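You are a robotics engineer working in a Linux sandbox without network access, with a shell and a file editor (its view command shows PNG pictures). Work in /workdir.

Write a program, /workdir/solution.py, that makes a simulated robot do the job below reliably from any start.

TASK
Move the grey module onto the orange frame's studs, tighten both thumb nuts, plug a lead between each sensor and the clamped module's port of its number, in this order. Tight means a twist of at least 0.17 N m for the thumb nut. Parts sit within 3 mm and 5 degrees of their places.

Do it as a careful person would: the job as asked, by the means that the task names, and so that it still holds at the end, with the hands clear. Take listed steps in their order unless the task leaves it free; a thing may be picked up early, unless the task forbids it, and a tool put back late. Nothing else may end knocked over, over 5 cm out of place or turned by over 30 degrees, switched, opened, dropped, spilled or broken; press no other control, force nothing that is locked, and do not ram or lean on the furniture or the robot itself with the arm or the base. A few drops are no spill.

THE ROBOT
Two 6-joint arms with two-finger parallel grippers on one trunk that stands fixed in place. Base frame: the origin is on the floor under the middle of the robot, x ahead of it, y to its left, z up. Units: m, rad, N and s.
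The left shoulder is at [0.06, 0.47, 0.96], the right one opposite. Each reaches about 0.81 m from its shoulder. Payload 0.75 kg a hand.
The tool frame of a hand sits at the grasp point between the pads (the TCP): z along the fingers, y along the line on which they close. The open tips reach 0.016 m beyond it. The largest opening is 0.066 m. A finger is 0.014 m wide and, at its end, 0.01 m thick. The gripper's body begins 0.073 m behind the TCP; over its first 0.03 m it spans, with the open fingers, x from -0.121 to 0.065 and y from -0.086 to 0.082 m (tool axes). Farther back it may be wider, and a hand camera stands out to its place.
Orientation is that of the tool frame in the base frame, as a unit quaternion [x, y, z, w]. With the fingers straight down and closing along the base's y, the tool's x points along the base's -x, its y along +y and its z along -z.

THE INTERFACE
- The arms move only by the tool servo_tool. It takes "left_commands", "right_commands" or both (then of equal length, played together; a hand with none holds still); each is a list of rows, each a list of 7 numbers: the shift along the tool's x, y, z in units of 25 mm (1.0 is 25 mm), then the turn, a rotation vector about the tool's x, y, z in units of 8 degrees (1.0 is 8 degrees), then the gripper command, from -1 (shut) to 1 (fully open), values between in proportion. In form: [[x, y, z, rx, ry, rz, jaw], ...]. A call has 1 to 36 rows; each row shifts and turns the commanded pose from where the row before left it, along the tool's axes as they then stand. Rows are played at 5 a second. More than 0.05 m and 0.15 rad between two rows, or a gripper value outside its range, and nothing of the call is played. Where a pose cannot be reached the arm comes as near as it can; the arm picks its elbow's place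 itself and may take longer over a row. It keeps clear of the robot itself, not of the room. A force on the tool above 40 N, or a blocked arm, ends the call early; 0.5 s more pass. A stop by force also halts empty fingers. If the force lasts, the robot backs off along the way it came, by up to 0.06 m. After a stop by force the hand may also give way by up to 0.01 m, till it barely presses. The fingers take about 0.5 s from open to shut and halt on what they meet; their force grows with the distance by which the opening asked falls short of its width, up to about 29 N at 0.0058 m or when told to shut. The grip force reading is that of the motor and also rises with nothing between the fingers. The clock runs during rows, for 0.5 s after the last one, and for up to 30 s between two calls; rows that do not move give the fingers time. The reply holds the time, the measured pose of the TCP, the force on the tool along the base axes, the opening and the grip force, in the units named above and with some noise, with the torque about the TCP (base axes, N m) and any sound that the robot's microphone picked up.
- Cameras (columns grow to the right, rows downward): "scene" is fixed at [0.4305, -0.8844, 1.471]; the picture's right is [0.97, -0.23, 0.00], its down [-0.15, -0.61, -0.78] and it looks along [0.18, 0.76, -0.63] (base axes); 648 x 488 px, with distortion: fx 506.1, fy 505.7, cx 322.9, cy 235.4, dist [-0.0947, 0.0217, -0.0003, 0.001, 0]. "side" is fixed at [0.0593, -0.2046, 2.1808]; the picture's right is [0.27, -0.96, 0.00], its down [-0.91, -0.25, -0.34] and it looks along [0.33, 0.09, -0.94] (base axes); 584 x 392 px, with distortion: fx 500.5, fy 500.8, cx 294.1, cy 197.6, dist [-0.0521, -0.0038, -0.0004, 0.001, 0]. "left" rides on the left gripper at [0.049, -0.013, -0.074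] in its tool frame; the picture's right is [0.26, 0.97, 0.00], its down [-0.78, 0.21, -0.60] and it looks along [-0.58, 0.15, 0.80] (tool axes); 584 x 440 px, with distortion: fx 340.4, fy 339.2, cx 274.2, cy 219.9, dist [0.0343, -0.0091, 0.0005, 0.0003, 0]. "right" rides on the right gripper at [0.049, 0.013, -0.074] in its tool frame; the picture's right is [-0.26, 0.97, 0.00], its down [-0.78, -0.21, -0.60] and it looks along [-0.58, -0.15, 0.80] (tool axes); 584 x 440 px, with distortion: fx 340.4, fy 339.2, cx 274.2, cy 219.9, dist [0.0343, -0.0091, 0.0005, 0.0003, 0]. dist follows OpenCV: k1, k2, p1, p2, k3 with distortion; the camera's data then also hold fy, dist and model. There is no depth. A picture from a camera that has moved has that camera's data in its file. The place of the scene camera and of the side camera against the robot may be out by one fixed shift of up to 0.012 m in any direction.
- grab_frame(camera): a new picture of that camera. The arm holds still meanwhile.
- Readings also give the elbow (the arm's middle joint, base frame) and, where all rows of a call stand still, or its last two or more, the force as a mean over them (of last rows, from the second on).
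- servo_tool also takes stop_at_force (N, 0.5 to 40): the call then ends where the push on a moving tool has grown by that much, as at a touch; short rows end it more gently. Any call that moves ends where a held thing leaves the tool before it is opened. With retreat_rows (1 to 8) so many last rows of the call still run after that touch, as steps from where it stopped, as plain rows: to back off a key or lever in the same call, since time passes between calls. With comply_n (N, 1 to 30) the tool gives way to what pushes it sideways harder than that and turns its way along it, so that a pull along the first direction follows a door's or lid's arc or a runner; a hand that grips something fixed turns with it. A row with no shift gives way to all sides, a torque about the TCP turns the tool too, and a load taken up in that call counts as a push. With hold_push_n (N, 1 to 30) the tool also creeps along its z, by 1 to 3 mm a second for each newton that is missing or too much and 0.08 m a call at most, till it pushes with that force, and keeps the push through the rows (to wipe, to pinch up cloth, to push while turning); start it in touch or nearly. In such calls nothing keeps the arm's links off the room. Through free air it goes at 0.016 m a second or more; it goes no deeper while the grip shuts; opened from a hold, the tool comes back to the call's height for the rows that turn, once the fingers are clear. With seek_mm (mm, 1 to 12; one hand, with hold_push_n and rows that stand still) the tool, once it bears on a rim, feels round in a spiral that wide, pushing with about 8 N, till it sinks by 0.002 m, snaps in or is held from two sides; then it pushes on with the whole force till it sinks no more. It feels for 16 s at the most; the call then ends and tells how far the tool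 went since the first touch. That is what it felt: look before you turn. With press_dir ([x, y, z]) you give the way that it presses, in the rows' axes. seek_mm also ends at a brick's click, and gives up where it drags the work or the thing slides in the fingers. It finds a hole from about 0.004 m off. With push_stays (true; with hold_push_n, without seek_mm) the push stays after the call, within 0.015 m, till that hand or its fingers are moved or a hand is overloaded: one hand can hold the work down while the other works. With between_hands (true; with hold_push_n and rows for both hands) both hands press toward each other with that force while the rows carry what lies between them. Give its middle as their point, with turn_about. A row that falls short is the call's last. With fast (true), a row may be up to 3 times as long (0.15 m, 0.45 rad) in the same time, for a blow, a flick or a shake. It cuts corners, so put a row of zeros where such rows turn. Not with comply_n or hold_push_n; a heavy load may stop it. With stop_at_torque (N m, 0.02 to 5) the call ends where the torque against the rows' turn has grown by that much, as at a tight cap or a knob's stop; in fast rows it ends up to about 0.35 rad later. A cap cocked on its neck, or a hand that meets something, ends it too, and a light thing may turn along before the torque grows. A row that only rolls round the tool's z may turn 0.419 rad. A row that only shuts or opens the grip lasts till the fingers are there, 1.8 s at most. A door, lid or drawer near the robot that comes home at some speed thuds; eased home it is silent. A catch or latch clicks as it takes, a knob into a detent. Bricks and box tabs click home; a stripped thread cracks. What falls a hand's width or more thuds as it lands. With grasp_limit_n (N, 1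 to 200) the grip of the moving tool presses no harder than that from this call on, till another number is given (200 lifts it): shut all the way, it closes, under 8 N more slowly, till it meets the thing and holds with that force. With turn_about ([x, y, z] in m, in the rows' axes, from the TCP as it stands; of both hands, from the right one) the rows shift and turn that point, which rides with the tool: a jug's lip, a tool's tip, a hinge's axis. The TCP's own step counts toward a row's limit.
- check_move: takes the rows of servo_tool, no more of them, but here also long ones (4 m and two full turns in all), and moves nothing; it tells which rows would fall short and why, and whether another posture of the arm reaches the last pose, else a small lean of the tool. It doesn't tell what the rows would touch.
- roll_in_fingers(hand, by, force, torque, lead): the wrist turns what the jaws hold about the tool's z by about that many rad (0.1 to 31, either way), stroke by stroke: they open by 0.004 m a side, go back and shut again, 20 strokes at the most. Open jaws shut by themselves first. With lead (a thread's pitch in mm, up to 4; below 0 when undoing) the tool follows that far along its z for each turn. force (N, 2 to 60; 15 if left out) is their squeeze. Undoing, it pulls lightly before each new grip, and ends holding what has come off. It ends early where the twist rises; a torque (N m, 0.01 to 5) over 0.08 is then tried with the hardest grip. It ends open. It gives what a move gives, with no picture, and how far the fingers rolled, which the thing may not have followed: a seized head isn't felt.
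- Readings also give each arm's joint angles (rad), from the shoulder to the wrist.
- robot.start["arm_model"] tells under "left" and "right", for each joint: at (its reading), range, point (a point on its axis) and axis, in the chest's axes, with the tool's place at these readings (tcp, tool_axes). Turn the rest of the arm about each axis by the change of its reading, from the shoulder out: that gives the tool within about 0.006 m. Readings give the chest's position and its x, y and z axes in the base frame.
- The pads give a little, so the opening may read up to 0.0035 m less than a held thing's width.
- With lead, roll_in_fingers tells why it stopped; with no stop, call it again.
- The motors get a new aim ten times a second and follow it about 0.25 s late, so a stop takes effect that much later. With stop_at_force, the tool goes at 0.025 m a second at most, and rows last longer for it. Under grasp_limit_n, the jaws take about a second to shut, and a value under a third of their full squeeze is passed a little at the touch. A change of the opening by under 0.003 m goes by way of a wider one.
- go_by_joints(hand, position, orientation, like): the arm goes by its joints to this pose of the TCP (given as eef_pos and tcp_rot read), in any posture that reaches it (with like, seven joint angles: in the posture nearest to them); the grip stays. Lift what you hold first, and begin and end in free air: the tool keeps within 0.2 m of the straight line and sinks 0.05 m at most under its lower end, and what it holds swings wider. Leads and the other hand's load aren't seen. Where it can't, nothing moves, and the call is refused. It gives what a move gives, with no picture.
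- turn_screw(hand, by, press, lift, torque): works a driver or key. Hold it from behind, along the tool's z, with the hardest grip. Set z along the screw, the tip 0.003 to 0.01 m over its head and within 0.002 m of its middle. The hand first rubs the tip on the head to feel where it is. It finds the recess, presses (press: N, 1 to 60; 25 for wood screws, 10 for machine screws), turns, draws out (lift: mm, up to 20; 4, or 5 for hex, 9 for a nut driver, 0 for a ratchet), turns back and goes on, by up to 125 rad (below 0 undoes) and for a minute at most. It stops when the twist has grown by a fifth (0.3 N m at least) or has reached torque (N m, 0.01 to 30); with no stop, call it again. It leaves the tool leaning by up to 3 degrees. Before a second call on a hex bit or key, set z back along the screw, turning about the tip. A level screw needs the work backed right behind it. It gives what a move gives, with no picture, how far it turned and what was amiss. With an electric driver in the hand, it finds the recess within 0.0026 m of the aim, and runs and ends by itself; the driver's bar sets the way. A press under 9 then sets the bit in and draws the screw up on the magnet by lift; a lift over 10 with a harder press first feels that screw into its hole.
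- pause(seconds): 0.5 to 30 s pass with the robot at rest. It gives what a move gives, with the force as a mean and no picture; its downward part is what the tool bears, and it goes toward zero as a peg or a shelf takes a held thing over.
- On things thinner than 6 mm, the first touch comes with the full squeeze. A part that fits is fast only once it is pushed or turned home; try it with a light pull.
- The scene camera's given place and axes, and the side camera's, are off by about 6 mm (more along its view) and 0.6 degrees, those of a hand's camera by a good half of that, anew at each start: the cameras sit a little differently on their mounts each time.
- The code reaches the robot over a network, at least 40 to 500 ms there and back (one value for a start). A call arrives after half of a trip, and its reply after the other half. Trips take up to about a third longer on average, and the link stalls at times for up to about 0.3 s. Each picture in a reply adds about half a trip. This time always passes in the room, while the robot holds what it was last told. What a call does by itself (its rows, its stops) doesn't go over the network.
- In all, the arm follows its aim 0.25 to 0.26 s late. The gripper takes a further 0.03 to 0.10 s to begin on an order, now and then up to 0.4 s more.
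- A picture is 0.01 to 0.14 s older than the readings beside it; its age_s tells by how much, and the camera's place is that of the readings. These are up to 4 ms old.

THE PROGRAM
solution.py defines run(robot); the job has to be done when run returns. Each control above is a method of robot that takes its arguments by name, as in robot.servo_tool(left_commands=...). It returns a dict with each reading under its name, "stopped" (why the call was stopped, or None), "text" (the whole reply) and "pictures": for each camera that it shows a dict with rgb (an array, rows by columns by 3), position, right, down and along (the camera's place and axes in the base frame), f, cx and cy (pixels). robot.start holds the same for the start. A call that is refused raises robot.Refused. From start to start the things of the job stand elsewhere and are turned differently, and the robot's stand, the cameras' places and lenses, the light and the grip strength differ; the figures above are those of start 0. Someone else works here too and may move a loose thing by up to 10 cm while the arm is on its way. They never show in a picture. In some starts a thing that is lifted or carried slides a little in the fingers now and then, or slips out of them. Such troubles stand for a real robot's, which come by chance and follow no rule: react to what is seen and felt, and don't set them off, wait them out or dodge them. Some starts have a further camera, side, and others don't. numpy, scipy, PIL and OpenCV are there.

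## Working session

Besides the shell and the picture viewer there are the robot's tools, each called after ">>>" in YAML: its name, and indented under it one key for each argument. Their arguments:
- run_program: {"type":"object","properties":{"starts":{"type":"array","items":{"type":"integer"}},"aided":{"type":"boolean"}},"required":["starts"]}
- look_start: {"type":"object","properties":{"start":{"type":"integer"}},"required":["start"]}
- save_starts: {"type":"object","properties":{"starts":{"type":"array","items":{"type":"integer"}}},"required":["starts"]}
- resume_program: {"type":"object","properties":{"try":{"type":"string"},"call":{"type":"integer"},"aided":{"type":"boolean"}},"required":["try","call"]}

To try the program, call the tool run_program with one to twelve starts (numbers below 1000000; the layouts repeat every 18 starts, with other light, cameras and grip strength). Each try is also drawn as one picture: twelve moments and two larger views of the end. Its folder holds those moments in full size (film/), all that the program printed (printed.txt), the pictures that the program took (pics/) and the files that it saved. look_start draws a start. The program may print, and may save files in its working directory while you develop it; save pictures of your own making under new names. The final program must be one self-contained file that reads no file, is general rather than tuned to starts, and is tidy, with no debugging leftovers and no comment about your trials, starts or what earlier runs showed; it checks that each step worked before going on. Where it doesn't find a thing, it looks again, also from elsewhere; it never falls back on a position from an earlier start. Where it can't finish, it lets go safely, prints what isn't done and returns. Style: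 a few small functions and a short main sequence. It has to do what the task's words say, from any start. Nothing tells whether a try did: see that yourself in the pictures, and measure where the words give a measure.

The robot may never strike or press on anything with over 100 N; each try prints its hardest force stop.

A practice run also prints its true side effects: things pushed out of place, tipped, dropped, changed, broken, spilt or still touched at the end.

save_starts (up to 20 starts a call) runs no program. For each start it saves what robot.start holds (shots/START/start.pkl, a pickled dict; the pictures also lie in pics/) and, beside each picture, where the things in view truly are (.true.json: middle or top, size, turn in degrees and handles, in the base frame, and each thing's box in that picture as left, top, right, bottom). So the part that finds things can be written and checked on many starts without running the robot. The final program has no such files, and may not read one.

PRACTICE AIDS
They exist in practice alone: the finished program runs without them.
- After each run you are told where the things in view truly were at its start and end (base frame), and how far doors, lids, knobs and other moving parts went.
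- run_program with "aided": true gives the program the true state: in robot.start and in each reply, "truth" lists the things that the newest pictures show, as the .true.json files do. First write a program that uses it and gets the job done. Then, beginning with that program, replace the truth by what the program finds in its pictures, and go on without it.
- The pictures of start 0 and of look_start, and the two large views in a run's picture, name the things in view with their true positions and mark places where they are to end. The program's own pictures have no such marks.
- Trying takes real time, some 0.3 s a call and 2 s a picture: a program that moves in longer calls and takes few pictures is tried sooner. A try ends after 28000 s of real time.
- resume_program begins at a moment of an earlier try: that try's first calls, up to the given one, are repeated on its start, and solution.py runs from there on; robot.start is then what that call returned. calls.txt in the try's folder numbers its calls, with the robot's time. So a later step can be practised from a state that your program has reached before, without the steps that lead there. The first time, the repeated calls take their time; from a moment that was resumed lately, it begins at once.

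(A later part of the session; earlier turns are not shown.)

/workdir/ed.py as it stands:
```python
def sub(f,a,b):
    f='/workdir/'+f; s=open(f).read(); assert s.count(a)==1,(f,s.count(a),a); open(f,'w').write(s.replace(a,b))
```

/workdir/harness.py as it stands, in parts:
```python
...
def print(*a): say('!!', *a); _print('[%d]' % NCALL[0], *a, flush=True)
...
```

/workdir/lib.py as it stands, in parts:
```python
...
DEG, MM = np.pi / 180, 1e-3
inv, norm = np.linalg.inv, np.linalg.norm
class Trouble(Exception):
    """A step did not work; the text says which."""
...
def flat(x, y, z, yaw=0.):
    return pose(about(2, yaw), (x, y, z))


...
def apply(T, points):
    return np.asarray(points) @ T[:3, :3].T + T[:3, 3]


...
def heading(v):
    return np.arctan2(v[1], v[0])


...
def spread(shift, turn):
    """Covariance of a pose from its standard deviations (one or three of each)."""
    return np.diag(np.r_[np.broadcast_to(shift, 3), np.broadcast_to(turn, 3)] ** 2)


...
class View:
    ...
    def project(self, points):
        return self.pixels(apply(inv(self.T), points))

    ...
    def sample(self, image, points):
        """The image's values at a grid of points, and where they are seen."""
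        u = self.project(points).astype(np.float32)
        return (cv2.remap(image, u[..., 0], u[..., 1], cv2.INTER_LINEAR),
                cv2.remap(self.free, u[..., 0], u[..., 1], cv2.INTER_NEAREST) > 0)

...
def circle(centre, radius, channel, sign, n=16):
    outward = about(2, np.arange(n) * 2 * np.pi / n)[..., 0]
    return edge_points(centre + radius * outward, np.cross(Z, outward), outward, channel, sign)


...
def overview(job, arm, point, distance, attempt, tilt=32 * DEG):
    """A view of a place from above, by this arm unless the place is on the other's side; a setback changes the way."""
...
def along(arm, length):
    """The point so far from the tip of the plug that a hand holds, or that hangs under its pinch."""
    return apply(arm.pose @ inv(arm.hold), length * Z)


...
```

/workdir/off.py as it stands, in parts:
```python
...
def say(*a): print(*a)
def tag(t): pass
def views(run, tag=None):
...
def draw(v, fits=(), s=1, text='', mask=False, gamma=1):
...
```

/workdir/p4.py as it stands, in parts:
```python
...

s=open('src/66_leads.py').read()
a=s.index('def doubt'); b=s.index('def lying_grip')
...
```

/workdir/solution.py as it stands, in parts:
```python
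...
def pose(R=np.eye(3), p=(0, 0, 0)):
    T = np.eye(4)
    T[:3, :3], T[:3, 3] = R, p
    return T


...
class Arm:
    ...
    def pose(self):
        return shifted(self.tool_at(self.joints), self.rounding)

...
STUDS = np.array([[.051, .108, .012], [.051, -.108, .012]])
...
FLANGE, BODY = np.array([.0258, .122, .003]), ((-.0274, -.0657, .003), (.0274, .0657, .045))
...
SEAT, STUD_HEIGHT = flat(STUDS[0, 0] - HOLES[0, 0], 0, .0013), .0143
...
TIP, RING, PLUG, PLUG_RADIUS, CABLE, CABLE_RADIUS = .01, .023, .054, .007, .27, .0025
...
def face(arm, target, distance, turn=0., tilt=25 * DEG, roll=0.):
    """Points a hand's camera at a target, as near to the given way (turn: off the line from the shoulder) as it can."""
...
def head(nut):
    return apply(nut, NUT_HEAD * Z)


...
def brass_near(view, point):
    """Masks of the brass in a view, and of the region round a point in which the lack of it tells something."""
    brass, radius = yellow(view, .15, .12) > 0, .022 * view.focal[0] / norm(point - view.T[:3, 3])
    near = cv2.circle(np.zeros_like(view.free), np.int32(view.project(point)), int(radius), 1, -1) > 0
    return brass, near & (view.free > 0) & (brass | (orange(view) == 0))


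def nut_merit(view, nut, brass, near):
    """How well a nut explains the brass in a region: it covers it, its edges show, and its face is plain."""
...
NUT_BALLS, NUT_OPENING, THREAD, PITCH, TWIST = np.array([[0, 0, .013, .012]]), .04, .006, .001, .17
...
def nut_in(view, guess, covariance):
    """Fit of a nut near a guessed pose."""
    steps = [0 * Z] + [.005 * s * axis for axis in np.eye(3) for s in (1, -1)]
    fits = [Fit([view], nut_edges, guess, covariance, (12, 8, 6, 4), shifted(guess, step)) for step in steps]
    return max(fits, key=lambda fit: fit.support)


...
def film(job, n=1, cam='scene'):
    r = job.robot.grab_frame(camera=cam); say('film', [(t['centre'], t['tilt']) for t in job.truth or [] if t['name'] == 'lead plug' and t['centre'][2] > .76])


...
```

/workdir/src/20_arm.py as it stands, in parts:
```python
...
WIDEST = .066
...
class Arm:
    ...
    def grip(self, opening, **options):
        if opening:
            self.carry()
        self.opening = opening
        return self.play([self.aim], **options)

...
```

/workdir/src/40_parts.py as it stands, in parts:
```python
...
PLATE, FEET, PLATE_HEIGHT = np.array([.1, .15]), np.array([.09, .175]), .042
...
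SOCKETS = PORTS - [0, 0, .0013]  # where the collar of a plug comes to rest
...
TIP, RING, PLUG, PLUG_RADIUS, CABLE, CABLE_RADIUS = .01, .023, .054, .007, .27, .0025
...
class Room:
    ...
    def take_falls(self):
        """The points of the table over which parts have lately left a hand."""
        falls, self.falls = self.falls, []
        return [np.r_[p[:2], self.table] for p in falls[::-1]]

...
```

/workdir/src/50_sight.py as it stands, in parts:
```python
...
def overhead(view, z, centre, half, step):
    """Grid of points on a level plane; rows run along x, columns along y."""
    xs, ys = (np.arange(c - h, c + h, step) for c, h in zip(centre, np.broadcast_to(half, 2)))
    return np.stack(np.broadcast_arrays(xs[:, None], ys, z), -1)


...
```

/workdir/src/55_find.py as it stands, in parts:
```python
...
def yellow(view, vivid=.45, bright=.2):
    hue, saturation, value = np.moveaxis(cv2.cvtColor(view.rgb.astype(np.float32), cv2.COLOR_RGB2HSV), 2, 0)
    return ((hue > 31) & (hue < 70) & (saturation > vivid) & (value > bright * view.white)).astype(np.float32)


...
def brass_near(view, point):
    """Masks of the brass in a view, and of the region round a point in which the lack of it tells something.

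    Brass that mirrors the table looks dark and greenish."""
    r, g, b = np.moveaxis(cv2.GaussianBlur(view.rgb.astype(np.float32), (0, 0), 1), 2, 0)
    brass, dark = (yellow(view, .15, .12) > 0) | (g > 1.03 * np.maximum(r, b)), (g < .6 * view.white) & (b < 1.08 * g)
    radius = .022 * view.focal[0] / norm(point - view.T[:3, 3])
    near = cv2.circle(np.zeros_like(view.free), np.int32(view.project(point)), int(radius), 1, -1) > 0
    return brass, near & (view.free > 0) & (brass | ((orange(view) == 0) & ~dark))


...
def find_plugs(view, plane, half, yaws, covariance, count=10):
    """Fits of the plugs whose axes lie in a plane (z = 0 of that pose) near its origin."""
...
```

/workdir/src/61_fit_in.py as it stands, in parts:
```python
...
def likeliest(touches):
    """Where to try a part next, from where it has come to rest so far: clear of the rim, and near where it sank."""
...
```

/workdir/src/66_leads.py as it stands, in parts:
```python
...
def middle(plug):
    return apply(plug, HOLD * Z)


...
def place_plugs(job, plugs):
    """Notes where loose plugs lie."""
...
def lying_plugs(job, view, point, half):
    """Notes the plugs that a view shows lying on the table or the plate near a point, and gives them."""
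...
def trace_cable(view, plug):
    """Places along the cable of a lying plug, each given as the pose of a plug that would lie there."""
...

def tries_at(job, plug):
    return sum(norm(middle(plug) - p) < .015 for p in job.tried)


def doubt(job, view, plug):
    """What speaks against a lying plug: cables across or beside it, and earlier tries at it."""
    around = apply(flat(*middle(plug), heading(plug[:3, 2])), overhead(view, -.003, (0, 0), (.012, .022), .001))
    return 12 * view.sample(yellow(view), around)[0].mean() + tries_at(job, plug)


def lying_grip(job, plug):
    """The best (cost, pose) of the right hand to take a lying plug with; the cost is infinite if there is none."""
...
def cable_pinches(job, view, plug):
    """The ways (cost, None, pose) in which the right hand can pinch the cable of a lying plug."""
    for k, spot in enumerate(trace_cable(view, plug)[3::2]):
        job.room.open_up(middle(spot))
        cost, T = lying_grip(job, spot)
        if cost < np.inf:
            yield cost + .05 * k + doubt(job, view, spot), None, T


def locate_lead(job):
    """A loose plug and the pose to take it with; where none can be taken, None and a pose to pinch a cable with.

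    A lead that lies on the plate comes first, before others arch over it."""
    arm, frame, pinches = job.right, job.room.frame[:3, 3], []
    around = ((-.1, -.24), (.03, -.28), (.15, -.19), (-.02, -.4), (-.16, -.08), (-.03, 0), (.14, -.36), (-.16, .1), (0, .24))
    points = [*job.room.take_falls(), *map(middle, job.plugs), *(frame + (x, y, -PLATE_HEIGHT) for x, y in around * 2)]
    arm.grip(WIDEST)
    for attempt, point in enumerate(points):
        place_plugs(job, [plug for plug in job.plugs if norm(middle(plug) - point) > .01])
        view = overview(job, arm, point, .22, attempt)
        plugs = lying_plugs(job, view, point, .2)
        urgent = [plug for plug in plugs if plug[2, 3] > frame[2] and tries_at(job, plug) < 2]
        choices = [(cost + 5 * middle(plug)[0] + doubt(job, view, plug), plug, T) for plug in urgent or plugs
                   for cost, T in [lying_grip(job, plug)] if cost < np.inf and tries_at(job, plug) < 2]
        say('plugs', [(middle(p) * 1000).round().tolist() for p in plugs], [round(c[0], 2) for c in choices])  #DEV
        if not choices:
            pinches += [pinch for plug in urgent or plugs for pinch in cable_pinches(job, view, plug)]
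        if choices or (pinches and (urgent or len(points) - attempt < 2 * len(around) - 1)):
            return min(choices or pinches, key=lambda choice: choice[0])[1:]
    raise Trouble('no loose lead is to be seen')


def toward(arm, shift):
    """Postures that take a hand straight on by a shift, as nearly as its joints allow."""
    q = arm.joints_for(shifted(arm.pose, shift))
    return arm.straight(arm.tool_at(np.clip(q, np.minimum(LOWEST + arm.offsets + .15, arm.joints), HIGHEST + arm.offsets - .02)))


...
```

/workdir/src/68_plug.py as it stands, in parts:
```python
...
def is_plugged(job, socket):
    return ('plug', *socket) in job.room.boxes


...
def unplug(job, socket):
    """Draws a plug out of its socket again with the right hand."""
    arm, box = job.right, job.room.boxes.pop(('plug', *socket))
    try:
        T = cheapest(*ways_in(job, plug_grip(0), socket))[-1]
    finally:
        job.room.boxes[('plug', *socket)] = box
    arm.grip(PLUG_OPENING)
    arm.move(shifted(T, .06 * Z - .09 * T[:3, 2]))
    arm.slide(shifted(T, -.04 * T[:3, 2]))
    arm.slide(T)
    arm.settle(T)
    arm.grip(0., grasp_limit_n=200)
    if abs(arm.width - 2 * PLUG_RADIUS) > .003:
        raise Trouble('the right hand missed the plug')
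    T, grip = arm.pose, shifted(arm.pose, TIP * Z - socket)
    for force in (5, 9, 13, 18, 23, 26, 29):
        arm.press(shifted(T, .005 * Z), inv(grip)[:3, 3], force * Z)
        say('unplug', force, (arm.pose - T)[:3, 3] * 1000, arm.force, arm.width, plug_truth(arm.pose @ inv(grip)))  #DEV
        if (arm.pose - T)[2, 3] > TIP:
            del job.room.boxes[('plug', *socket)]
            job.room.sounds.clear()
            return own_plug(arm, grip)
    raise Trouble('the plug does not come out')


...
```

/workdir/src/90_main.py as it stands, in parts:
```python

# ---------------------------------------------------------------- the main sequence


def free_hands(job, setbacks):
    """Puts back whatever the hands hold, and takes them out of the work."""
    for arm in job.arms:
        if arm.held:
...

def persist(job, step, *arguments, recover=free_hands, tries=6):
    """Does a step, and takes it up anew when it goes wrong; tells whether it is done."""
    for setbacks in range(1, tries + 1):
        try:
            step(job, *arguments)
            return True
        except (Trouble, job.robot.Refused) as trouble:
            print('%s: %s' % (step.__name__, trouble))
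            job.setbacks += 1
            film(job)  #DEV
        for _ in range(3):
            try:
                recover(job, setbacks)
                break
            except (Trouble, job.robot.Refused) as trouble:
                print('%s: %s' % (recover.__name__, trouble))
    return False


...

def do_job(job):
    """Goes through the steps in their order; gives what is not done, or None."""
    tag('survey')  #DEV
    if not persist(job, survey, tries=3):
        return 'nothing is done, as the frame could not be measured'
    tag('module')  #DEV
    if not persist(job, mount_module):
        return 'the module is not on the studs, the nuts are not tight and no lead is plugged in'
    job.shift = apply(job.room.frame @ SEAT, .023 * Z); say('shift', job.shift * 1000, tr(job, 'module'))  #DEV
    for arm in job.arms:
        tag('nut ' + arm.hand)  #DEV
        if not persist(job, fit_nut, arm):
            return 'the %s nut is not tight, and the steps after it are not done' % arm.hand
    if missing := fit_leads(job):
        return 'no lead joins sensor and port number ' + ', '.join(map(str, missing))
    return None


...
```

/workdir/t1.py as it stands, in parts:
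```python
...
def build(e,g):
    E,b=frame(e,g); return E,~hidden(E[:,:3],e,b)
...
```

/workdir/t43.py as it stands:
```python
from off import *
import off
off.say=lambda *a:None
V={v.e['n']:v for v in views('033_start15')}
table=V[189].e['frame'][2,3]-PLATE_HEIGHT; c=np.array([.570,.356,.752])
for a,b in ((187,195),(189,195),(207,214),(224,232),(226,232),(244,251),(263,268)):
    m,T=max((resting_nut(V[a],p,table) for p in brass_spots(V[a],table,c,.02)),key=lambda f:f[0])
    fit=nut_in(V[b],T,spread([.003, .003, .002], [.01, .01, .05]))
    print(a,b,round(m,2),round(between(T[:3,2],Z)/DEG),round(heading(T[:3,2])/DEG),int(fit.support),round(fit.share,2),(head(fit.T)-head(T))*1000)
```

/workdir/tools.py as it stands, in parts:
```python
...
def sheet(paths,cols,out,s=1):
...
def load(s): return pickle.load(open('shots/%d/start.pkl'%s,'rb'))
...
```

```bash
cd /workdir; grep -n 'brass_near\|nut_merit\|setbacks' src/*.py; sed -n 175,290p src/64_nuts.py; grep -n -A14 '^def overview' src/62_module.py; grep -n 'hear\|likeliest\|job.bias\|SOCKETS' src/*.py | cut -c1-110
```

```text
src/55_find.py:71:def brass_near(view, point):
src/55_find.py:82:def nut_merit(view, nut, brass, near):
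src/55_find.py:97:    brass, near = brass_near(view, point)
src/55_find.py:105:            found.append((nut_merit(view, T, brass, near) + .08 * (tilt == 0), T))
src/60_job.py:15:        self.calibration, self.sensors, self.module, self.setbacks = None, None, None, 0
src/62_module.py:24:        return from_above(arm, point, distance, attempt + job.setbacks, tilt)
src/64_nuts.py:216:    return off[2] if nut_merit(view, fit.T, *brass_near(view, head(fit.T))) > .25 and norm(off[:2]) < .004 else None
src/64_nuts.py:285:    if not job.setbacks or nut_height(overview(job, arm, foot, .17, 0), foot) is None:
src/68_plug.py:200:def regroup(job, setbacks):
src/68_plug.py:208:    if setbacks % 3 == 0:
src/90_main.py:6:def free_hands(job, setbacks):
src/90_main.py:24:    for setbacks in range(1, tries + 1):
src/90_main.py:30:            job.setbacks += 1
src/90_main.py:34:                recover(job, setbacks)
    """Sets the first of the loose nuts down anew: a step toward standing upright within the taker's reach."""
    nuts = job.nuts
    place_nuts(job, nuts[1:])
    rests = nut_rests(job, taker, nuts[0])
    moves = [move for arm in job.arms for move in nut_moves(arm, nuts[0], *rests)]
    place_nuts(job, nuts)
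    if not moves:
        place_nuts(job, nuts[::-1])
        raise Trouble('no hand gets at the nut')
    cost, arm, start, end = min(moves, key=lambda move: move[0])
    say('move nut', arm.hand, round(cost, 2), 'tilts', [round(between(T[:3, 2], -Z) / DEG * np.sign(1e-9 - T[2, 0])) for T in (start, end)], end[:3, 3] * 1000)  #DEV
    pick_nut(job, arm, start)
    put_down(arm, end, NUT_OPENING)


def fetch_nut(job, arm, tilts):
    """Takes a nut upright into a hand."""
    for _ in range(6):
        locate_nut(job, arm)
        if (T := nut_approach(job, arm, tilts)) is not None:
            pick_nut(job, arm, T)
            return held_nut(arm, shifted(arm.pose, -(arm.pose @ inv(arm.hold))[:3, 3]))
        move_nut(job, arm)
    raise Trouble('no nut comes to stand where the %s hand can take it' % arm.hand)


def swing(arm, grip, foot, to, push=None, **options):
    """Turns the hand round a nut to an azimuth; gives the angle turned clockwise, and why it was stopped."""
    ahead = heading(foot - arm.shoulder)
    start, to = ahead + wrap(np.array([azimuth_of(arm.pose), to]) - ahead)
    stops = [arm.joints_for(shifted(facing(grip, a), foot)) for a in np.linspace(start, to, 2 + int(abs(to - start) / .13))]
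    reply = arm.follow(stops[1:], 1.6, None if push is None else (inv(grip)[:3, 3], -push * Z, 0 * Z), **options)
    if push is not None: say('   swing', round((start - ahead - wrap(azimuth_of(arm.pose) - ahead)) / DEG), (apply(arm.pose, inv(grip)[:3, 3]) - foot) * 1000, reply[arm.hand + '_wrist_torque'][2], arm.width, nut_truth(foot))  #DEV
    return start - ahead - wrap(azimuth_of(arm.pose) - ahead), reply['stopped']


def nut_height(view, foot):
    """How high a nut stands on its stud, or None if there is none."""
    fit = nut_in(view, pose(p=foot + THREAD / 2 * Z), spread([.0015, .0015, .003], .01))
    off = fit.T[:3, 3] - foot
    say('   on stud', off * 1000, int(fit.support), round(fit.share, 2), nut_truth(foot))  #DEV
    return off[2] if nut_merit(view, fit.T, *brass_near(view, head(fit.T))) > .25 and norm(off[:2]) < .004 else None


def start_nut(job, arm, tilts):
    """Sets a loose nut on this arm's stud and gives it its first turn."""
    foot, grips = stud_foot(job, arm), [fetch_nut(job, arm, tilts)]
    run = stroke(arm, foot, between(grips[0][:3, 2], -Z))
    if len(run) < 4:
        raise Trouble('the nut sits askew in the %s hand' % arm.hand)

    def measure():
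        swing(arm, grips[-1], foot + .02 * Z, run[0])
        grips.append(facing(held_nut(arm, grips[-1]), run[0]))
        return shifted(grips[-1], foot + THREAD / 2 * Z), inv(grips[-1])[:3, 3]

    def attempt(goal, point):
        if bear_down(arm, goal, point, (0, 2, 4)) > .006:
            return False
        job.turned[arm.hand] = swing(arm, grips[-1], apply(arm.pose, point), run[:19][-1], push=4)[0]
        return is_fast(arm, point)

    arm.move(shifted(facing(grips[0], run[0]), foot + .035 * Z), .6)
    feel_in(arm, measure, .007, attempt)
    let_go(arm, NUT_OPENING, .03)


def regrip_nut(arm, foot, grip, height):
    """Swings the open hand to a grip round the nut on a stud, and shuts it; gives the nut's height."""
    arm.grip(NUT_OPENING)
    swing(arm, grip, foot + height * Z, azimuth_of(grip))
    seen = nut_height(look(arm), foot)
    if seen is None:
        raise Trouble('no nut stands on the %s stud' % arm.hand)
    height = np.clip((height + seen) / 2, 0, THREAD)
    if arm.settle(shifted(grip, foot + height * Z), inv(grip)[:3, 3], 2.5 * MM) > 6 * MM:
        raise Trouble('the %s hand does not get round the nut' % arm.hand)
    arm.grip(0., grasp_limit_n=200)
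    return height


def tighten_nut(job, arm, tilt):
    """Turns a nut down stroke by stroke till the twist stops it, then on till the hardest grip slips."""
    foot = stud_foot(job, arm)
    run, height, tight = stroke(arm, foot, tilt), THREAD, False
    grip = nut_grip(run[0], tilt)
    arm.grip(NUT_OPENING)
    arm.move(shifted(grip, foot + .03 * Z))
    arm.slide(shifted(grip, foot + height * Z))
    while True:
        height = regrip_nut(arm, foot, grip, height)
        if tight:
            swing(arm, grip, foot + height * Z, run[0] - 40 * DEG, push=0)
            arm.grip(NUT_OPENING); nut_height(look(arm), foot)  #DEV
            return let_go(arm, NUT_OPENING)
        to_go = THREAD / PITCH * 2 * np.pi - job.turned[arm.hand]
        if to_go < -6 * np.pi:
            raise Trouble('the %s nut does not get tight' % arm.hand)
        end = max(run[-1], run[0] - max(to_go + .5, 1.))
        turned, stopped = swing(arm, grip, foot + height * Z, end, 4 * (job.turned[arm.hand] == 0), stop_at_torque=TWIST)
        job.turned[arm.hand] += max(turned, .2)
        tight = 'torque' in str(stopped) and height < THREAD / 2 + MM


def fit_nut(job, arm):
    foot = stud_foot(job, arm)
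    lengths = {tilt: len(stroke(arm, foot, tilt)) for tilt in NUT_TILTS}
    tilts = sorted((tilt for tilt in NUT_TILTS if lengths[tilt] > 6), key=lengths.get, reverse=True)
    if not tilts:
        raise Trouble('the %s stud is out of reach' % arm.hand)
    if not job.setbacks or nut_height(overview(job, arm, foot, .17, 0), foot) is None:
        start_nut(job, arm, tilts)
    tighten_nut(job, arm, tilts[0])
    job.room.put(('stud', arm.hand), pose(p=foot), *NUT_BOX)
19:def overview(job, arm, point, distance, attempt, tilt=32 * DEG):
20-    """A view of a place from above, by this arm unless the place is on the other's side; a setback changes the way."""
21-    arm = arm if point[1] * arm.side > -.04 else arm.other
22-    park(arm.other)
23-    try:
24-        return from_above(arm, point, distance, attempt + job.setbacks, tilt)
25-    except Trouble:
26-        return face(arm, point, distance + .12, tilt=60 * DEG)
27-
28-
29-def place_module(room, T):
30-    room.put('module', T, *BODY)
31-    room.put('flange', T, FLANGE * [-1, -1, 0], FLANGE)
32-
33-
src/20_arm.py:162:        self.room.hear(reply)
src/40_parts.py:15:SOCKETS = PORTS - [0, 0, .0013]  # where the collar of a plug comes to rest
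src/40_parts.py:117:    def hear(self, reply):
src/40_parts.py:118:        """Notes when a plug is heard to snap in or to pop out."""
src/40_parts.py:119:        self.sounds += [sound for sound in ('snap', 'pop') if sound in reply['text'].parti
src/50_sight.py:15:    arm.room.hear(reply)
src/55_find.py:153:    """Fits from the likeliest guesses; these come in groups that show the same side to the
src/61_fit_in.py:23:def likeliest(touches):
src/61_fit_in.py:42:        goal = shifted(home, likeliest(touches))
src/68_plug.py:41:        return shifted(arm.hold, socket + job.bias - TIP * Z), inv(arm.hold)[:3, 3]
src/68_plug.py:56:        job.bias += .5 * np.clip(feel_in(arm, measure, TIP, attempt), -3 * MM, 3 * MM)
src/90_main.py:43:    pairs = list(zip(job.sensors, apply(job.room.frame @ SEAT, SOCKETS)))
```

```bash
cd /workdir; sed -n 1,60p mock.py; cat build.py
```

```text
"""kinematic dry run of the lead flow with ideal perception"""
from t8 import *
import off, sys
G=off.__dict__; TAG=['']; REC={}; VERB=len(sys.argv)>2
G['tag']=lambda t: TAG.__setitem__(0,t); G['film']=lambda j:0; G['say']=lambda *a: VERB and print('   ',*a); G['look']=lambda a:None; G['plug_truth']=lambda T:0
def play(self,aims,**o):
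    for aim in aims:
        self.aim=aim
    if self.opening: self.width=self.opening
    elif self.width>.02: self.width=.003 if self.hand=='left' else .0133
    return dict(short=False,stopped=None,text='click')
def follow(self,stops,pace=1.,push=None,**o):
    path=[self.joints]
    for q in stops: path+=list(np.linspace(path[-1],q,2+int(np.abs(q-path[-1]).max()/.05))[1:])
    path=np.array(path); r=REC.setdefault((TAG[0],self.hand),[9,9,9]); load,self.load=self.load,self.load[:0]
    others,sizes=self.other.balls(self.other.joints); c,rad=self.balls(path)
    r[0]=min(r[0],self.slack(path).min()); r[1]=min(r[1],self.clearance(path,alone=True).min()); r[2]=min(r[2],(norm(c[:,:,None]-others[0],axis=-1)-rad[:,None]-sizes).min()); self.load=load
    D=norm(c[:,:,None]-others[0],axis=-1)-rad[:,None]-sizes; k,i,j=np.unravel_index(D.argmin(),D.shape)
    if VERB and len(sys.argv[2])>1:
        T=self.tool_at(path[-1]); f=self.room.frame[:3,3]
        print('      ',TAG[0],self.hand,'to',((T[:3,3]-f)*1000).round(),'az %d tilt %d'%(heading(T[:3,2])/DEG,between(T[:3,2],-Z)/DEG),'q',path[-1].round(2),'slack %.2f room %d'%(self.slack(path).min(),self.clearance(path,self.width,True).min()*1000),'' if D.min()>.02 else ('near %d at %d/%d'%(D.min()*1000,k+1,len(path)),(apply(inv(self.tool_at(path[k])),c[k,i])*1000).round(),(apply(inv(self.other.pose),others[0][j])*1000).round()))
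    self.reading=path[-1]; self.rounding=0*Z
    return dict(short=False,stopped=None,text='click')
def fi(arm,measure,rim,attempt,n): arm.slide(measure()[0]); arm.room.sounds.append('snap')
G['feel_in']=fi
Arm.play=play; Arm.follow=follow; Arm.call=lambda *a,**k:None
G['find_hanging']=lambda arm,plug,half: plug; _G=G; G['held_plug']=lambda arm,grip: grip
def layout(s):
    job=mk(s,(.005,0,0)); place_module(job.room,job.room.frame@SEAT)
    for a in job.arms: job.room.put(('stud',a.hand),pose(p=stud_foot(job,a)),*NUT_BOX); park(a)
    T=truth(s); P=[]
    for t in T:
        if t['name']=='sensor lead':
            Q=[]
            for p in sorted((np.array(p['centre']) for p in T if p['name']=='lead plug'),key=lambda p:min(norm(p-c) for c in t['corners'] if c[2]>.7455))[:2]:
                c=min(t['corners'],key=lambda c:norm(p-c)); a=unit((c-p)*[1,1,0]); Q.append(pose(axes_along(a,Z),p-.027*a+[.005,0,-.001]))
            P.append(Q)
    return job,sorted(P,key=lambda q:q[0][0,3])
class F: share=1; support=99
def piv(view,guess,cov): f=F(); f.T=guess; return f
G['plug_in_view']=piv
AZ=[]; _pi=G['plug_in']
def pi(job,s): AZ.append(round(azimuth_of(job.right.pose)/DEG)); _pi(job,s)
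G['plug_in']=pi
if __name__=='__main__':
  for s in eval(sys.argv[1]):
    job,P=layout(s)
    for n,k in enumerate((0,2,1,3)):
        REC.clear()
        def loc(job):
            place_plugs(job,P[n]); c=[(g[0],p,g[1]) for p in P[n] if (g:=lying_grip(job,p))[0]<np.inf]
            if not c:
                print('   (no grip: staged)'); p=pose(axes_along(-Y,Z),job.room.frame[:3,3]+(-.03,-.24,-.035)); g=lying_grip(job,p); c=[(g[0],p,g[1])]
            return min(c,key=lambda c:c[0])[1:]
        G['locate_lead']=loc
        try: fit_lead(job,apply(job.room.frame,SENSORS[k]),apply(job.room.frame@SEAT,PORTS[n])); err=''
        except Trouble as e:
            err='FAIL %s %s'%(TAG[0],e)
            for a in job.arms: a.carry(); a.grip(.04); a.reading=a.joints_for(pose(leaning(0,0),a.shoulder+[.24,-.06*a.side,.08]))
        print('%2d'%s,n+1,AZ[-2:],' '.join('%s/%s(%.2f %d %d)'%(t,h[0],r[0],r[1]*1000,min(r[2]*1000,99)) for (t,h),r in REC.items() if VERB or r[0]<.06 or (r[1]<.006 and t!='pick') or r[2]<.015),err)
"""build.py [dev_file]: joins src/*.py into solution.py (dev: plus harness and experiment; else #DEV lines are dropped)"""
import glob,sys
s=''.join(open(f).read() for f in sorted(glob.glob('/workdir/src/*.py')))
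open('/workdir/lib.py','w').write(s)
if len(sys.argv)>1: s+='\n\n'+open('/workdir/harness.py').read()+'\n\n'+open(sys.argv[1]).read()
else: s=''.join(l for l in s.splitlines(True) if '#DEV' not in l)
open('/workdir/solution.py','w').write(s)
compile(s,'solution.py','exec')
```

```bash
cd /workdir; cat > x3.py <<'E'
from ed import sub
sub('src/55_find.py', '''    Brass that mirrors the table looks dark and greenish."""
    r, g, b = np.moveaxis(cv2.GaussianBlur(view.rgb.astype(np.float32), (0, 0), 1), 2, 0)
    brass, dark = (yellow(view, .15, .12) > 0) | (g > 1.03 * np.maximum(r, b)), (g < .6 * view.white) & (b < 1.08 * g)
''', '''    Brass that mirrors the table looks dark and dull."""
    _, g, b = np.moveaxis(cv2.GaussianBlur(view.rgb.astype(np.float32), (0, 0), 1), 2, 0)
    brass, dark = yellow(view, .15, .12) > 0, (g < .6 * view.white) & (b < 1.08 * g)
''')
# buried plugs
sub('src/66_leads.py', '''def tries_at(job, plug):''', '''def is_buried(view, plug):
    """Whether a cable crosses a lying plug, or its own cable close by; lifting it would take the other lead along."""
    cable = yellow(view)
    for spot in [plug, *trace_cable(view, plug)[:4]]:
        beside = view.sample(cable, apply(flat(*middle(spot), heading(spot[:3, 2])), overhead(view, -.001, (0, 0), (.009, .0105), .001)))[0]
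        if min(beside[:, :4].mean(), beside[:, -4:].mean()) > .12:
            return True
    return False


def tries_at(job, plug):''')
s = open('src/66_leads.py').read()
a, b = s.index('def locate_lead'), s.index('def toward')
s = s[:a] + '''def locate_lead(job):
    """A loose plug and the pose to take it with; where none can be taken, None and a pose to pinch a cable with.

    A lead that lies on the plate comes first, before others arch over it; one that lies under another comes last."""
    arm, frame, makeshifts = job.right, job.room.frame[:3, 3], []
    around = ((-.1, -.24), (.03, -.28), (.15, -.19), (-.02, -.4), (-.16, -.08), (-.03, 0), (.14, -.36), (-.16, .1), (0, .24))
    points = [*job.room.take_falls(), *map(middle, job.plugs), *(frame + (x, y, -PLATE_HEIGHT) for x, y in around * 2)]
    arm.grip(WIDEST)
    for attempt, point in enumerate(points):
        place_plugs(job, [plug for plug in job.plugs if norm(middle(plug) - point) > .01])
        view = overview(job, arm, point, .22, attempt)
        plugs, choices = lying_plugs(job, view, point, .2), []
        urgent = [plug for plug in plugs if plug[2, 3] > frame[2] and tries_at(job, plug) < 2]
        buried = [(plug, is_buried(view, plug)) for plug in urgent or plugs]
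        for plug, under in buried:
            cost, T = lying_grip(job, plug)
            if cost < np.inf and tries_at(job, plug) < 2:
                (makeshifts if under else choices).append((cost + 5 * middle(plug)[0] + doubt(job, view, plug), plug, T))
        say('plugs', [((middle(p) * 1000).round().tolist(), u) for p, u in buried], [round(c[0], 2) for c in choices])  #DEV
        if not choices:
            makeshifts += [(cost + 9 * under + 2, None, T) for plug, under in buried for cost, T in cable_pinches(job, view, plug)]
        if choices or (makeshifts and (urgent or len(points) - attempt < 2 * len(around) - 1)):
            return min(choices or makeshifts, key=lambda choice: choice[0])[1:]
    job.setbacks += 3
    raise Trouble('no loose lead is to be seen')


''' + s[b:]
open('src/66_leads.py', 'w').write(s)
sub('src/66_leads.py', '"""The ways (cost, None, pose) in which', '"""The ways (cost, pose) in which')
sub('src/66_leads.py', 'yield cost + .05 * k + doubt(job, view, spot), None, T', 'yield cost + .05 * k + doubt(job, view, spot), T')
E
python3 x3.py; python3 t43.py; cat > t44.py <<'E'
from off import *
import off,sys,types
off.say=lambda *a:None
ims=[]
for run in sys.argv[1:]:
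    row=[]
    for v in views(run,'pick'):
        fr=v.e['frame']; table=fr[2,3]-PLATE_HEIGHT
        if v.T[2,3]-table<.15: continue
        P=[t for t in v.e['truth'] or [] if t['name']=='lead plug' and t['centre'][2]<.755]
        if not P or v.e['n']>1000: continue
        c=v.T[:3,3]+v.T[:3,2]*(table-v.T[2,3])/v.T[2,2]
        F=find_plugs(v,flat(*c[:2],table+PLUG_RADIUS),.16,np.arange(0,360,10)*DEG,spread([.004,.004,.0015],[.05,.05,.15]))
        B=[is_buried(v,f.T) for f in F]
        row.append('%d:%s'%(v.e['n'],''.join('B' if b else '.' for b in B)))
        if any(B) or (run=='033_start7' and 740<v.e['n']<815 and F):
            im=draw(v,text='%s %d'%(run,v.e['n']),gamma=.8)
            for f,b in zip(F,B):
                cv2.circle(im,tuple(v.project(middle(f.T)).astype(int)),6,(0,0,255) if b else (0,255,0),-1)
                for sp in trace_cable(v,f.T): cv2.circle(im,tuple(v.project(middle(sp)-.0045*Z).astype(int)),2,(255,0,255),-1)
            ims.append(im)
    print(run,' '.join(row),flush=True)
if ims: sheet(ims[:12],4,'v/%s.png'%('a' if '033_start12' in sys.argv else 'b'),.8)
E
python3 t44.py 033_start12 032_start4 032_start5 > v/o1.txt & python3 t44.py 033_start7 033_start0 033_start2 032_start3 > v/o2.txt; wait; cat v/o1.txt v/o2.txt
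```

```text
187 195 0.95 90 149 58 0.75 [ 1.35 -0.7  -0.75]
189 195 0.76 180 -48 29 0.31 [ 1.4  -0.83 -0.34]
207 214 0.91 90 146 75 0.89 [ 0.13 -0.1  -0.75]
224 232 0.89 90 144 70 0.75 [ 0.13 -0.05 -0.64]
226 232 0.91 90 145 70 0.75 [ 0.21  0.16 -0.  ]
244 251 0.76 90 -103 32 0.45 [2.52 2.02 3.13]
263 268 0.9 90 145 75 0.8 [-0.7   1.44 -0.37]
033_start12 480:.. 483:.. 486:.. 508:. 529:... 550:... 571:.... 702:.. 838:B.. 964: 966: 969: 971: 974: 977: 980: 982: 985: 987: 990: 993: 996: 998: 1000:
032_start4 97:..B 220:... 336:.. 457: 460: 463:..
032_start5 83:... 227:... 355:... 381:.. 516: 518: 520: 522: 525: 528: 533: 548: 550: 552: 554: 557: 560: 565: 580: 582: 584: 586: 589: 592: 597:
033_start7 392:... 503:... 623:.. 625:. 743:.. 745:.. 747: 749: 752:. 754: 756: 758: 761: 764: 766: 770: 773: 775: 778: 780: 783: 786: 789: 792: 801:.. 804:.. 806: 809: 812:. 834: 836: 839: 841:. 861:..
033_start0 534:... 652:.. 769: 771:.... 909:..
033_start2 479:... 601:.. 713: 716:.. 919:..
032_start3 119:... 246:. 365: 368:. 488: 491: 494:..
```

View /workdir/v/a.png

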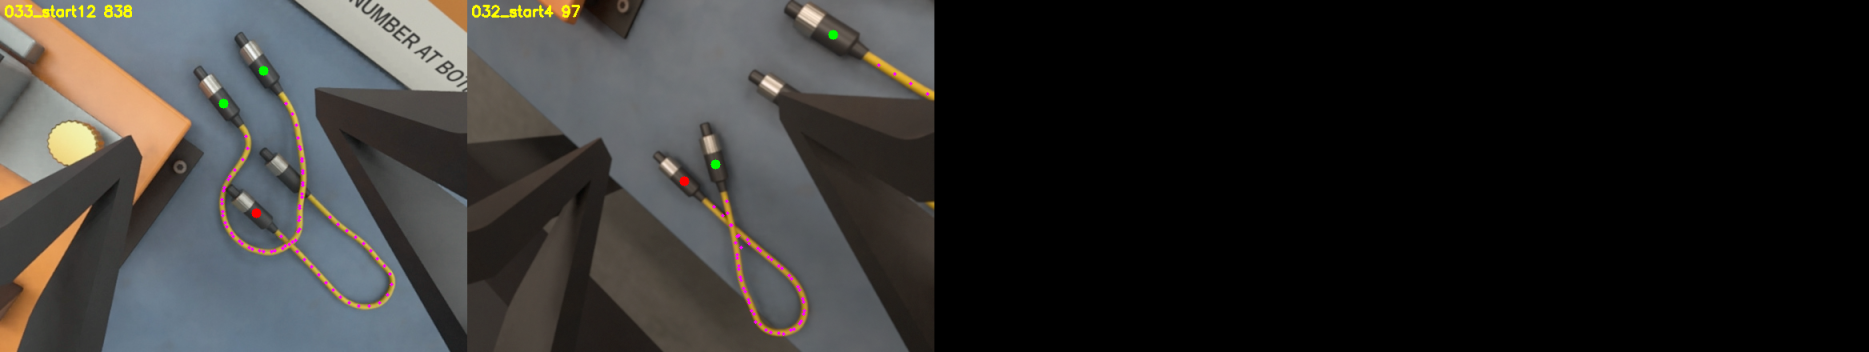

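View /workdir/v/b.png

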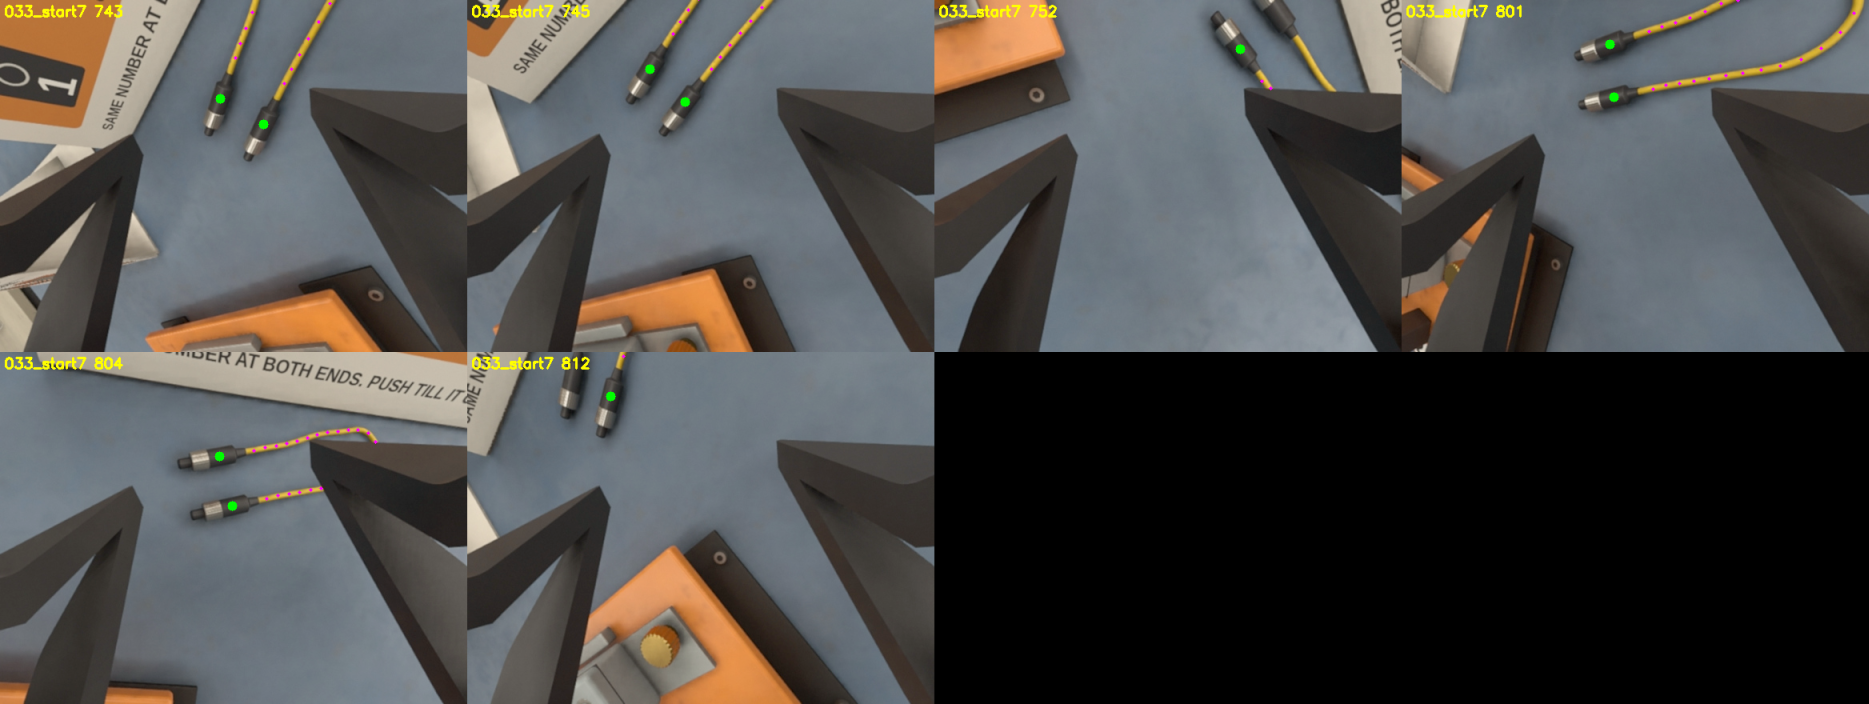

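```bash
cd /workdir; cat > x4.py <<'E'
from ed import sub
sub('src/66_leads.py', """    job.setbacks += 3
""", """        if plugs and not makeshifts and len(points) < 30:
            points.insert(attempt + 1, apply(min(plugs, key=lambda plug: norm(middle(plug) - arm.shoulder)), 2 * PLUG * Z))
""")
s = open('src/90_main.py').read()
a, b = s.index('def persist'), s.index('def do_job')
s = s[:a] + '''def persist(job, step, *arguments, recover=free_hands, tries=8):
    """Does a step, and takes it up anew when it goes wrong; tells whether it is done."""
    for setbacks in range(1, tries + 1):
        try:
            step(job, *arguments)
            return True
        except (Trouble, job.robot.Refused) as trouble:
            print('At %.0f s, in %s: %s.' % (job.left.time, step.__name__, trouble))
            job.setbacks += 1
            film(job)  #DEV
        for _ in range(3):
            try:
                recover(job, setbacks)
                break
            except (Trouble, job.robot.Refused) as trouble:
                print('At %.0f s, in %s: %s.' % (job.left.time, recover.__name__, trouble))
        if job.left.time > PATIENCE:
            break
    return False


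def fit_leads(job):
    """Plugs in the four leads, checks them and does over what has come out; gives the numbers that are not done."""
    pairs = list(zip(job.sensors, apply(job.room.frame @ SEAT, SOCKETS)))
    for _ in range(2):
        fitted = all(persist(job, fit_lead, *pair, recover=regroup) for pair in pairs)
        if fitted:
            tag('final')  #DEV
            persist(job, inspect_plugs, [socket for pair in pairs for socket in pair], recover=regroup, tries=2)
        missing = [k + 1 for k, pair in enumerate(pairs) if not all(is_plugged(job, socket) for socket in pair)]
        if not (fitted and missing):
            break
    return missing


''' + s[b:]
s = s.replace('''main sequence


def free_hands''', '''main sequence

PATIENCE = 3800  # seconds after which a step that goes wrong is not taken up again


def free_hands''')
open('src/90_main.py', 'w').write(s)
sub('src/68_plug.py', """            del job.room.boxes[('plug', *socket)]
    for arm in free:""", """            print('A plug is missing from the socket at', socket.round(3))
            del job.room.boxes[('plug', *socket)]
    for arm in free:""")
E
python3 x4.py; python3 build.py; python3 -m pyflakes solution.py 2>&1 | head; grep -n -i -E 'say\(|tag\(|film\(|STEP\[|truth|mmdeg|FOUND|open\(|pickle' solution.py; python3 - <<'E'
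import ast,re,builtins
s=open('/workdir/solution.py').read(); t=ast.parse(s)
defs=[n.name for n in ast.walk(t) if isinstance(n,(ast.FunctionDef,ast.ClassDef))]
tops=[x.id for n in t.body if isinstance(n,ast.Assign) for tg in n.targets for x in ast.walk(tg) if isinstance(x,ast.Name)]
for d in defs+tops:
    if len(re.findall(r'\b%s\b'%d,s))<2: print('unused',d)
stored={x.id for x in ast.walk(t) if isinstance(x,ast.Name) and isinstance(x.ctx,ast.Store)}|{a.arg for a in ast.walk(t) if isinstance(a,ast.arg)}|set(defs)|set(dir(builtins))|{(a.asname or a.name) for n in ast.walk(t) if isinstance(n,(ast.Import,ast.ImportFrom)) for a in n.names}|{h.name for h in ast.walk(t) if isinstance(h,ast.ExceptHandler)}
print('undefined',{x.id for x in ast.walk(t) if isinstance(x,ast.Name)}-stored)
print(len(s.splitlines()), max(map(len,s.splitlines())))
E
sed -n 1,30p solution.py
cat > t45.py <<'E'
from off import *
import off,sys
off.say=lambda *a:None
for run in sys.argv[1:]:
    on,empty=[],[]
    for v in views(run,'nut')[::2]:
        fr=v.e['frame']
        for k in (0,1):
            foot=apply(fr,STUDS[k]*[1,1,0]+(SEAT[2,3]+FLANGE[2])*Z); u=v.project(foot+.01*Z); d=norm(foot-v.T[:3,3])
            if d>.22 or not((u>25).all() and (u<[559,415]).all() and v.free[int(u[1]),int(u[0])]) or v.gape<.03: continue
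            there=any('nut' in t['name'] and norm(t['centre']-foot-.012*Z)<.012 for t in v.e['truth'])
            fit=nut_in(v,pose(p=foot+THREAD/2*Z),spread([.0015,.0015,.003],.01))
            (on if there else empty).append(nut_merit(v,fit.T,*brass_near(v,head(fit.T))))
    print(run,'on',len(on),np.round([min(on),np.median(on)],2),'empty',np.round(empty,2),flush=True)
E
python3 t45.py 033_start{0,2,7,8} > v/o1.txt & python3 t45.py 033_start{10,13,14,15} > v/o2.txt; wait; cat v/o1.txt v/o2.txt
```

```text
python3.13: No module named pyflakes
55:    """T shifted by step[:3] and turned by step[3:] about its own origin."""
56:    return pose(rot(step[3:]) @ T[:3, :3], T[:3, 3] + step[:3])
276:            for q in np.linspace(self.aim, aim, 2 + int(max(norm(step[:3]) / .045, norm(step[3:]) / .135)))[1:]:
304:            rows = max(norm(step[:3]) / .03, swing[:3].sum() / .08, swing[3:].sum() / .12) / pace
344:        count = 1 + int(max(norm(step[:3]) / .015, norm(step[3:]) / .06))
364:                step[:3], step[3:] = np.linalg.solve(J.T @ J + 1e-3 * np.eye(3), J.T @ miss), 0
365:                step[:3] *= norm(J, axis=0) * np.abs(step[:3]) > within / 2
775:    scores, found, near = np.array(scores), [], max(2, int((apart or radius / 3) / step))
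778:        found.append((scores[a, i, j], flat(*grid[i, j], yaws[a])))
780:    return found
815:    found = matches(colour, seen, grid, frame_pattern, .24, np.arange(0, 360, 6) * DEG, 4)
816:    fit = max((fit_frame(view, T, spread(.03, .07)) for _, T in found), key=lambda f: f.support)
887:    found = matches(*contrast(view, grid, .03), grid, module_pattern, .085, np.arange(0, 360, 5) * DEG, 6)
889:    fit = best_fit([view], module_edges, [shifted(T, -BODY[1][2] * Z) for _, T in found], level)
952:    eye, found = view.T[:3, 3], []
962:            found.append((nut_merit(view, T, brass, near) + .08 * (tilt == 0), T))
963:    return max(found, key=lambda nut: nut[0])
969:    found = matches(*view.sample(2 * yellow(view, .15, .12) - 1, grid), grid, nut_pattern, .024, np.zeros(1), 4, .02)
970:    return [T[:3, 3] for score, T in found if score > .6]
1095:        found = [(view, fit) for _, view in views if (fit := find_frame(view))]
1096:        if found:
1097:            return found
1103:    found = first_sight(job)
1105:    for view, fit in found:
1417:    room, eye, found = job.room, view.T[:3, 3], []
1424:        found += [resting_nut(view, p, z) for p in brass_spots(view, z, point, half)
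1427:    for merit, nut in sorted(found, key=lambda nut: -nut[0]):
1437:        found = loose_nuts(job, overview(job, taker, point, .3, attempt), point, .25)
1438:        for p in sorted(map(head, found), key=lambda p: norm(p - taker.shoulder)):
1442:                for nut in found + job.nuts:
1677:            found = find_plugs(view, flat(*point[:2], z + PLUG_RADIUS), half, np.arange(0, 360, 10) * DEG,
1679:            fits += [fit for fit in found if -.004 < job.room.solid(middle(fit.T), skip='loose') < .016]
unused rays
undefined set()
2377 142
"""Mounts the module on the frame, tightens both thumb nuts and plugs in the four sensor leads."""
import itertools

import cv2
import numpy as np
from scipy.spatial.transform import Rotation

# ---------------------------------------------------------------- poses (4 x 4 matrices; m, rad)

X, Y, Z = np.eye(3)
DEG, MM = np.pi / 180, 1e-3
inv, norm = np.linalg.inv, np.linalg.norm


class Trouble(Exception):
    """A step did not work; the text says which."""


def rot(vector):
    return Rotation.from_rotvec(vector).as_matrix()


def rotvec(R):
    return Rotation.from_matrix(R).as_rotvec()


def about(axis, angle):
    """Rotation about base axis 0, 1 or 2; the angle may be an array."""
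    R = np.zeros(np.shape(angle) + (3, 3))
    i, j = (axis + 1) % 3, (axis + 2) % 3
033_start0 on 30 [0.58 0.78] empty [-0.58]
033_start2 on 23 [0.71 0.79] empty []
033_start7 on 11 [0.58 0.72] empty [-0.42 -0.46]
033_start8 on 17 [0.76 0.81] empty []
033_start10 on 10 [0.72 0.82] empty []
033_start13 on 30 [0.47 0.65] empty []
033_start14 on 14 [0.69 0.76] empty []
033_start15 on 5 [0.89 0.9 ] empty [-0.51 -0.48 -0.5  -0.51 -0.47]
```

```bash
cd /workdir; sed -i "s/def fi(arm,measure,rim,attempt,n): arm.slide(measure()\[0\]); arm.room.sounds.append('snap')/def fi(arm,measure,rim,attempt): arm.slide(measure()[0]); arm.room.sounds.append('snap'); return np.zeros(3)/" mock.py; timeout 300 python3 mock.py '[5]' 2>&1 | tail -5; python3 - <<'E'
from off import *
rng=np.random.default_rng(0)
for d in (0,1,2,3,4):
    N=[]
    for _ in range(60):
        a=rng.uniform(0,6.3); hole=d*MM*np.array([np.cos(a),np.sin(a)]); T=[]
        for k in range(14):
            p=likeliest(T)[:2]+rng.normal(0,.6*MM,2); r=norm(p-hole)
            if r<1.3*MM and rng.random()>.1: break
            T.append(np.r_[p if r>1.8*MM else (p+hole)/2, .010 if r>1.8*MM else .006])
        else: k=99
        N.append(k+1)
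    print(d,np.median(N),np.percentile(N,90),np.mean(np.array(N)>14))
E
python3 - <<'E'
import pickle
d=pickle.load(open('/workdir/shots/0/start.pkl','rb')); print([k for k in d])
E
```

```text
 5 1 [42, 25] sensor/r(0.29 -2 87) port/r(0.33 -3 99) 
 5 2 [18, 93] sensor/r(0.25 -3 47) port/r(0.45 -2 99) 
 5 3 [23, 86] sensor/r(0.29 -3 55) port/r(0.53 -2 99) 
 5 4 [92, 83] sensor/r(0.25 -1 99) port/r(0.53 -2 99) 
0 1.0 2.0 0.0
1 2.0 6.0 0.0
2 4.0 5.0 0.0
3 7.0 11.100000000000001 0.0
4 12.0 100.0 0.2
['stopped', 'text', 'time', 'left_eef_pos', 'left_tcp_rot', 'left_force', 'left_wrist_torque', 'left_gripper_width', 'left_gripper_force', 'left_joint angles', 'left_elbow', 'right_eef_pos', 'right_tcp_rot', 'right_force', 'right_wrist_torque', 'right_gripper_width', 'right_gripper_force', 'right_joint angles', 'right_elbow', 'chest position', 'chest axes', 'pictures', 'arm_model']
```

```bash
cd /workdir; grep -n -A5 'def rays' src/30_see.py; python3 - <<'E'
import re
s=open('/workdir/src/30_see.py').read()
t=re.sub(r'    def rays\(self.*?\n\n(?=    def )','',s,count=1,flags=re.S); print(len(s)-len(t)); open('/workdir/src/30_see.py','w').write(t)
E
python3 build.py; python3 -c "import solution; print('ok')"; sed -n '/^class View/,/^def edge_points/p' solution.py | grep def; cp -r src bak/src_034; cp solution.py bak/solution_034.py
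```

```text
37:    def rays(self, pixels):
38-        K = np.array([[self.focal[0], 0, self.centre[0]], [0, self.focal[1], self.centre[1]], [0, 0, 1]])
39-        m = cv2.undistortPoints(np.asarray(pixels, float).reshape(-1, 1, 2), K, self.dist).reshape(-1, 2)
40-        return np.c_[m, np.ones(len(m))] @ self.T[:3, :3].T
41-
42-    def sample(self, image, points):
301
ok
    def __init__(self, picture):
    def pixels(self, P):
    def project(self, points):
    def sample(self, image, points):
    def cover(self, points, margin=4):
def edge_points(points, along, outward, channel, sign):
```

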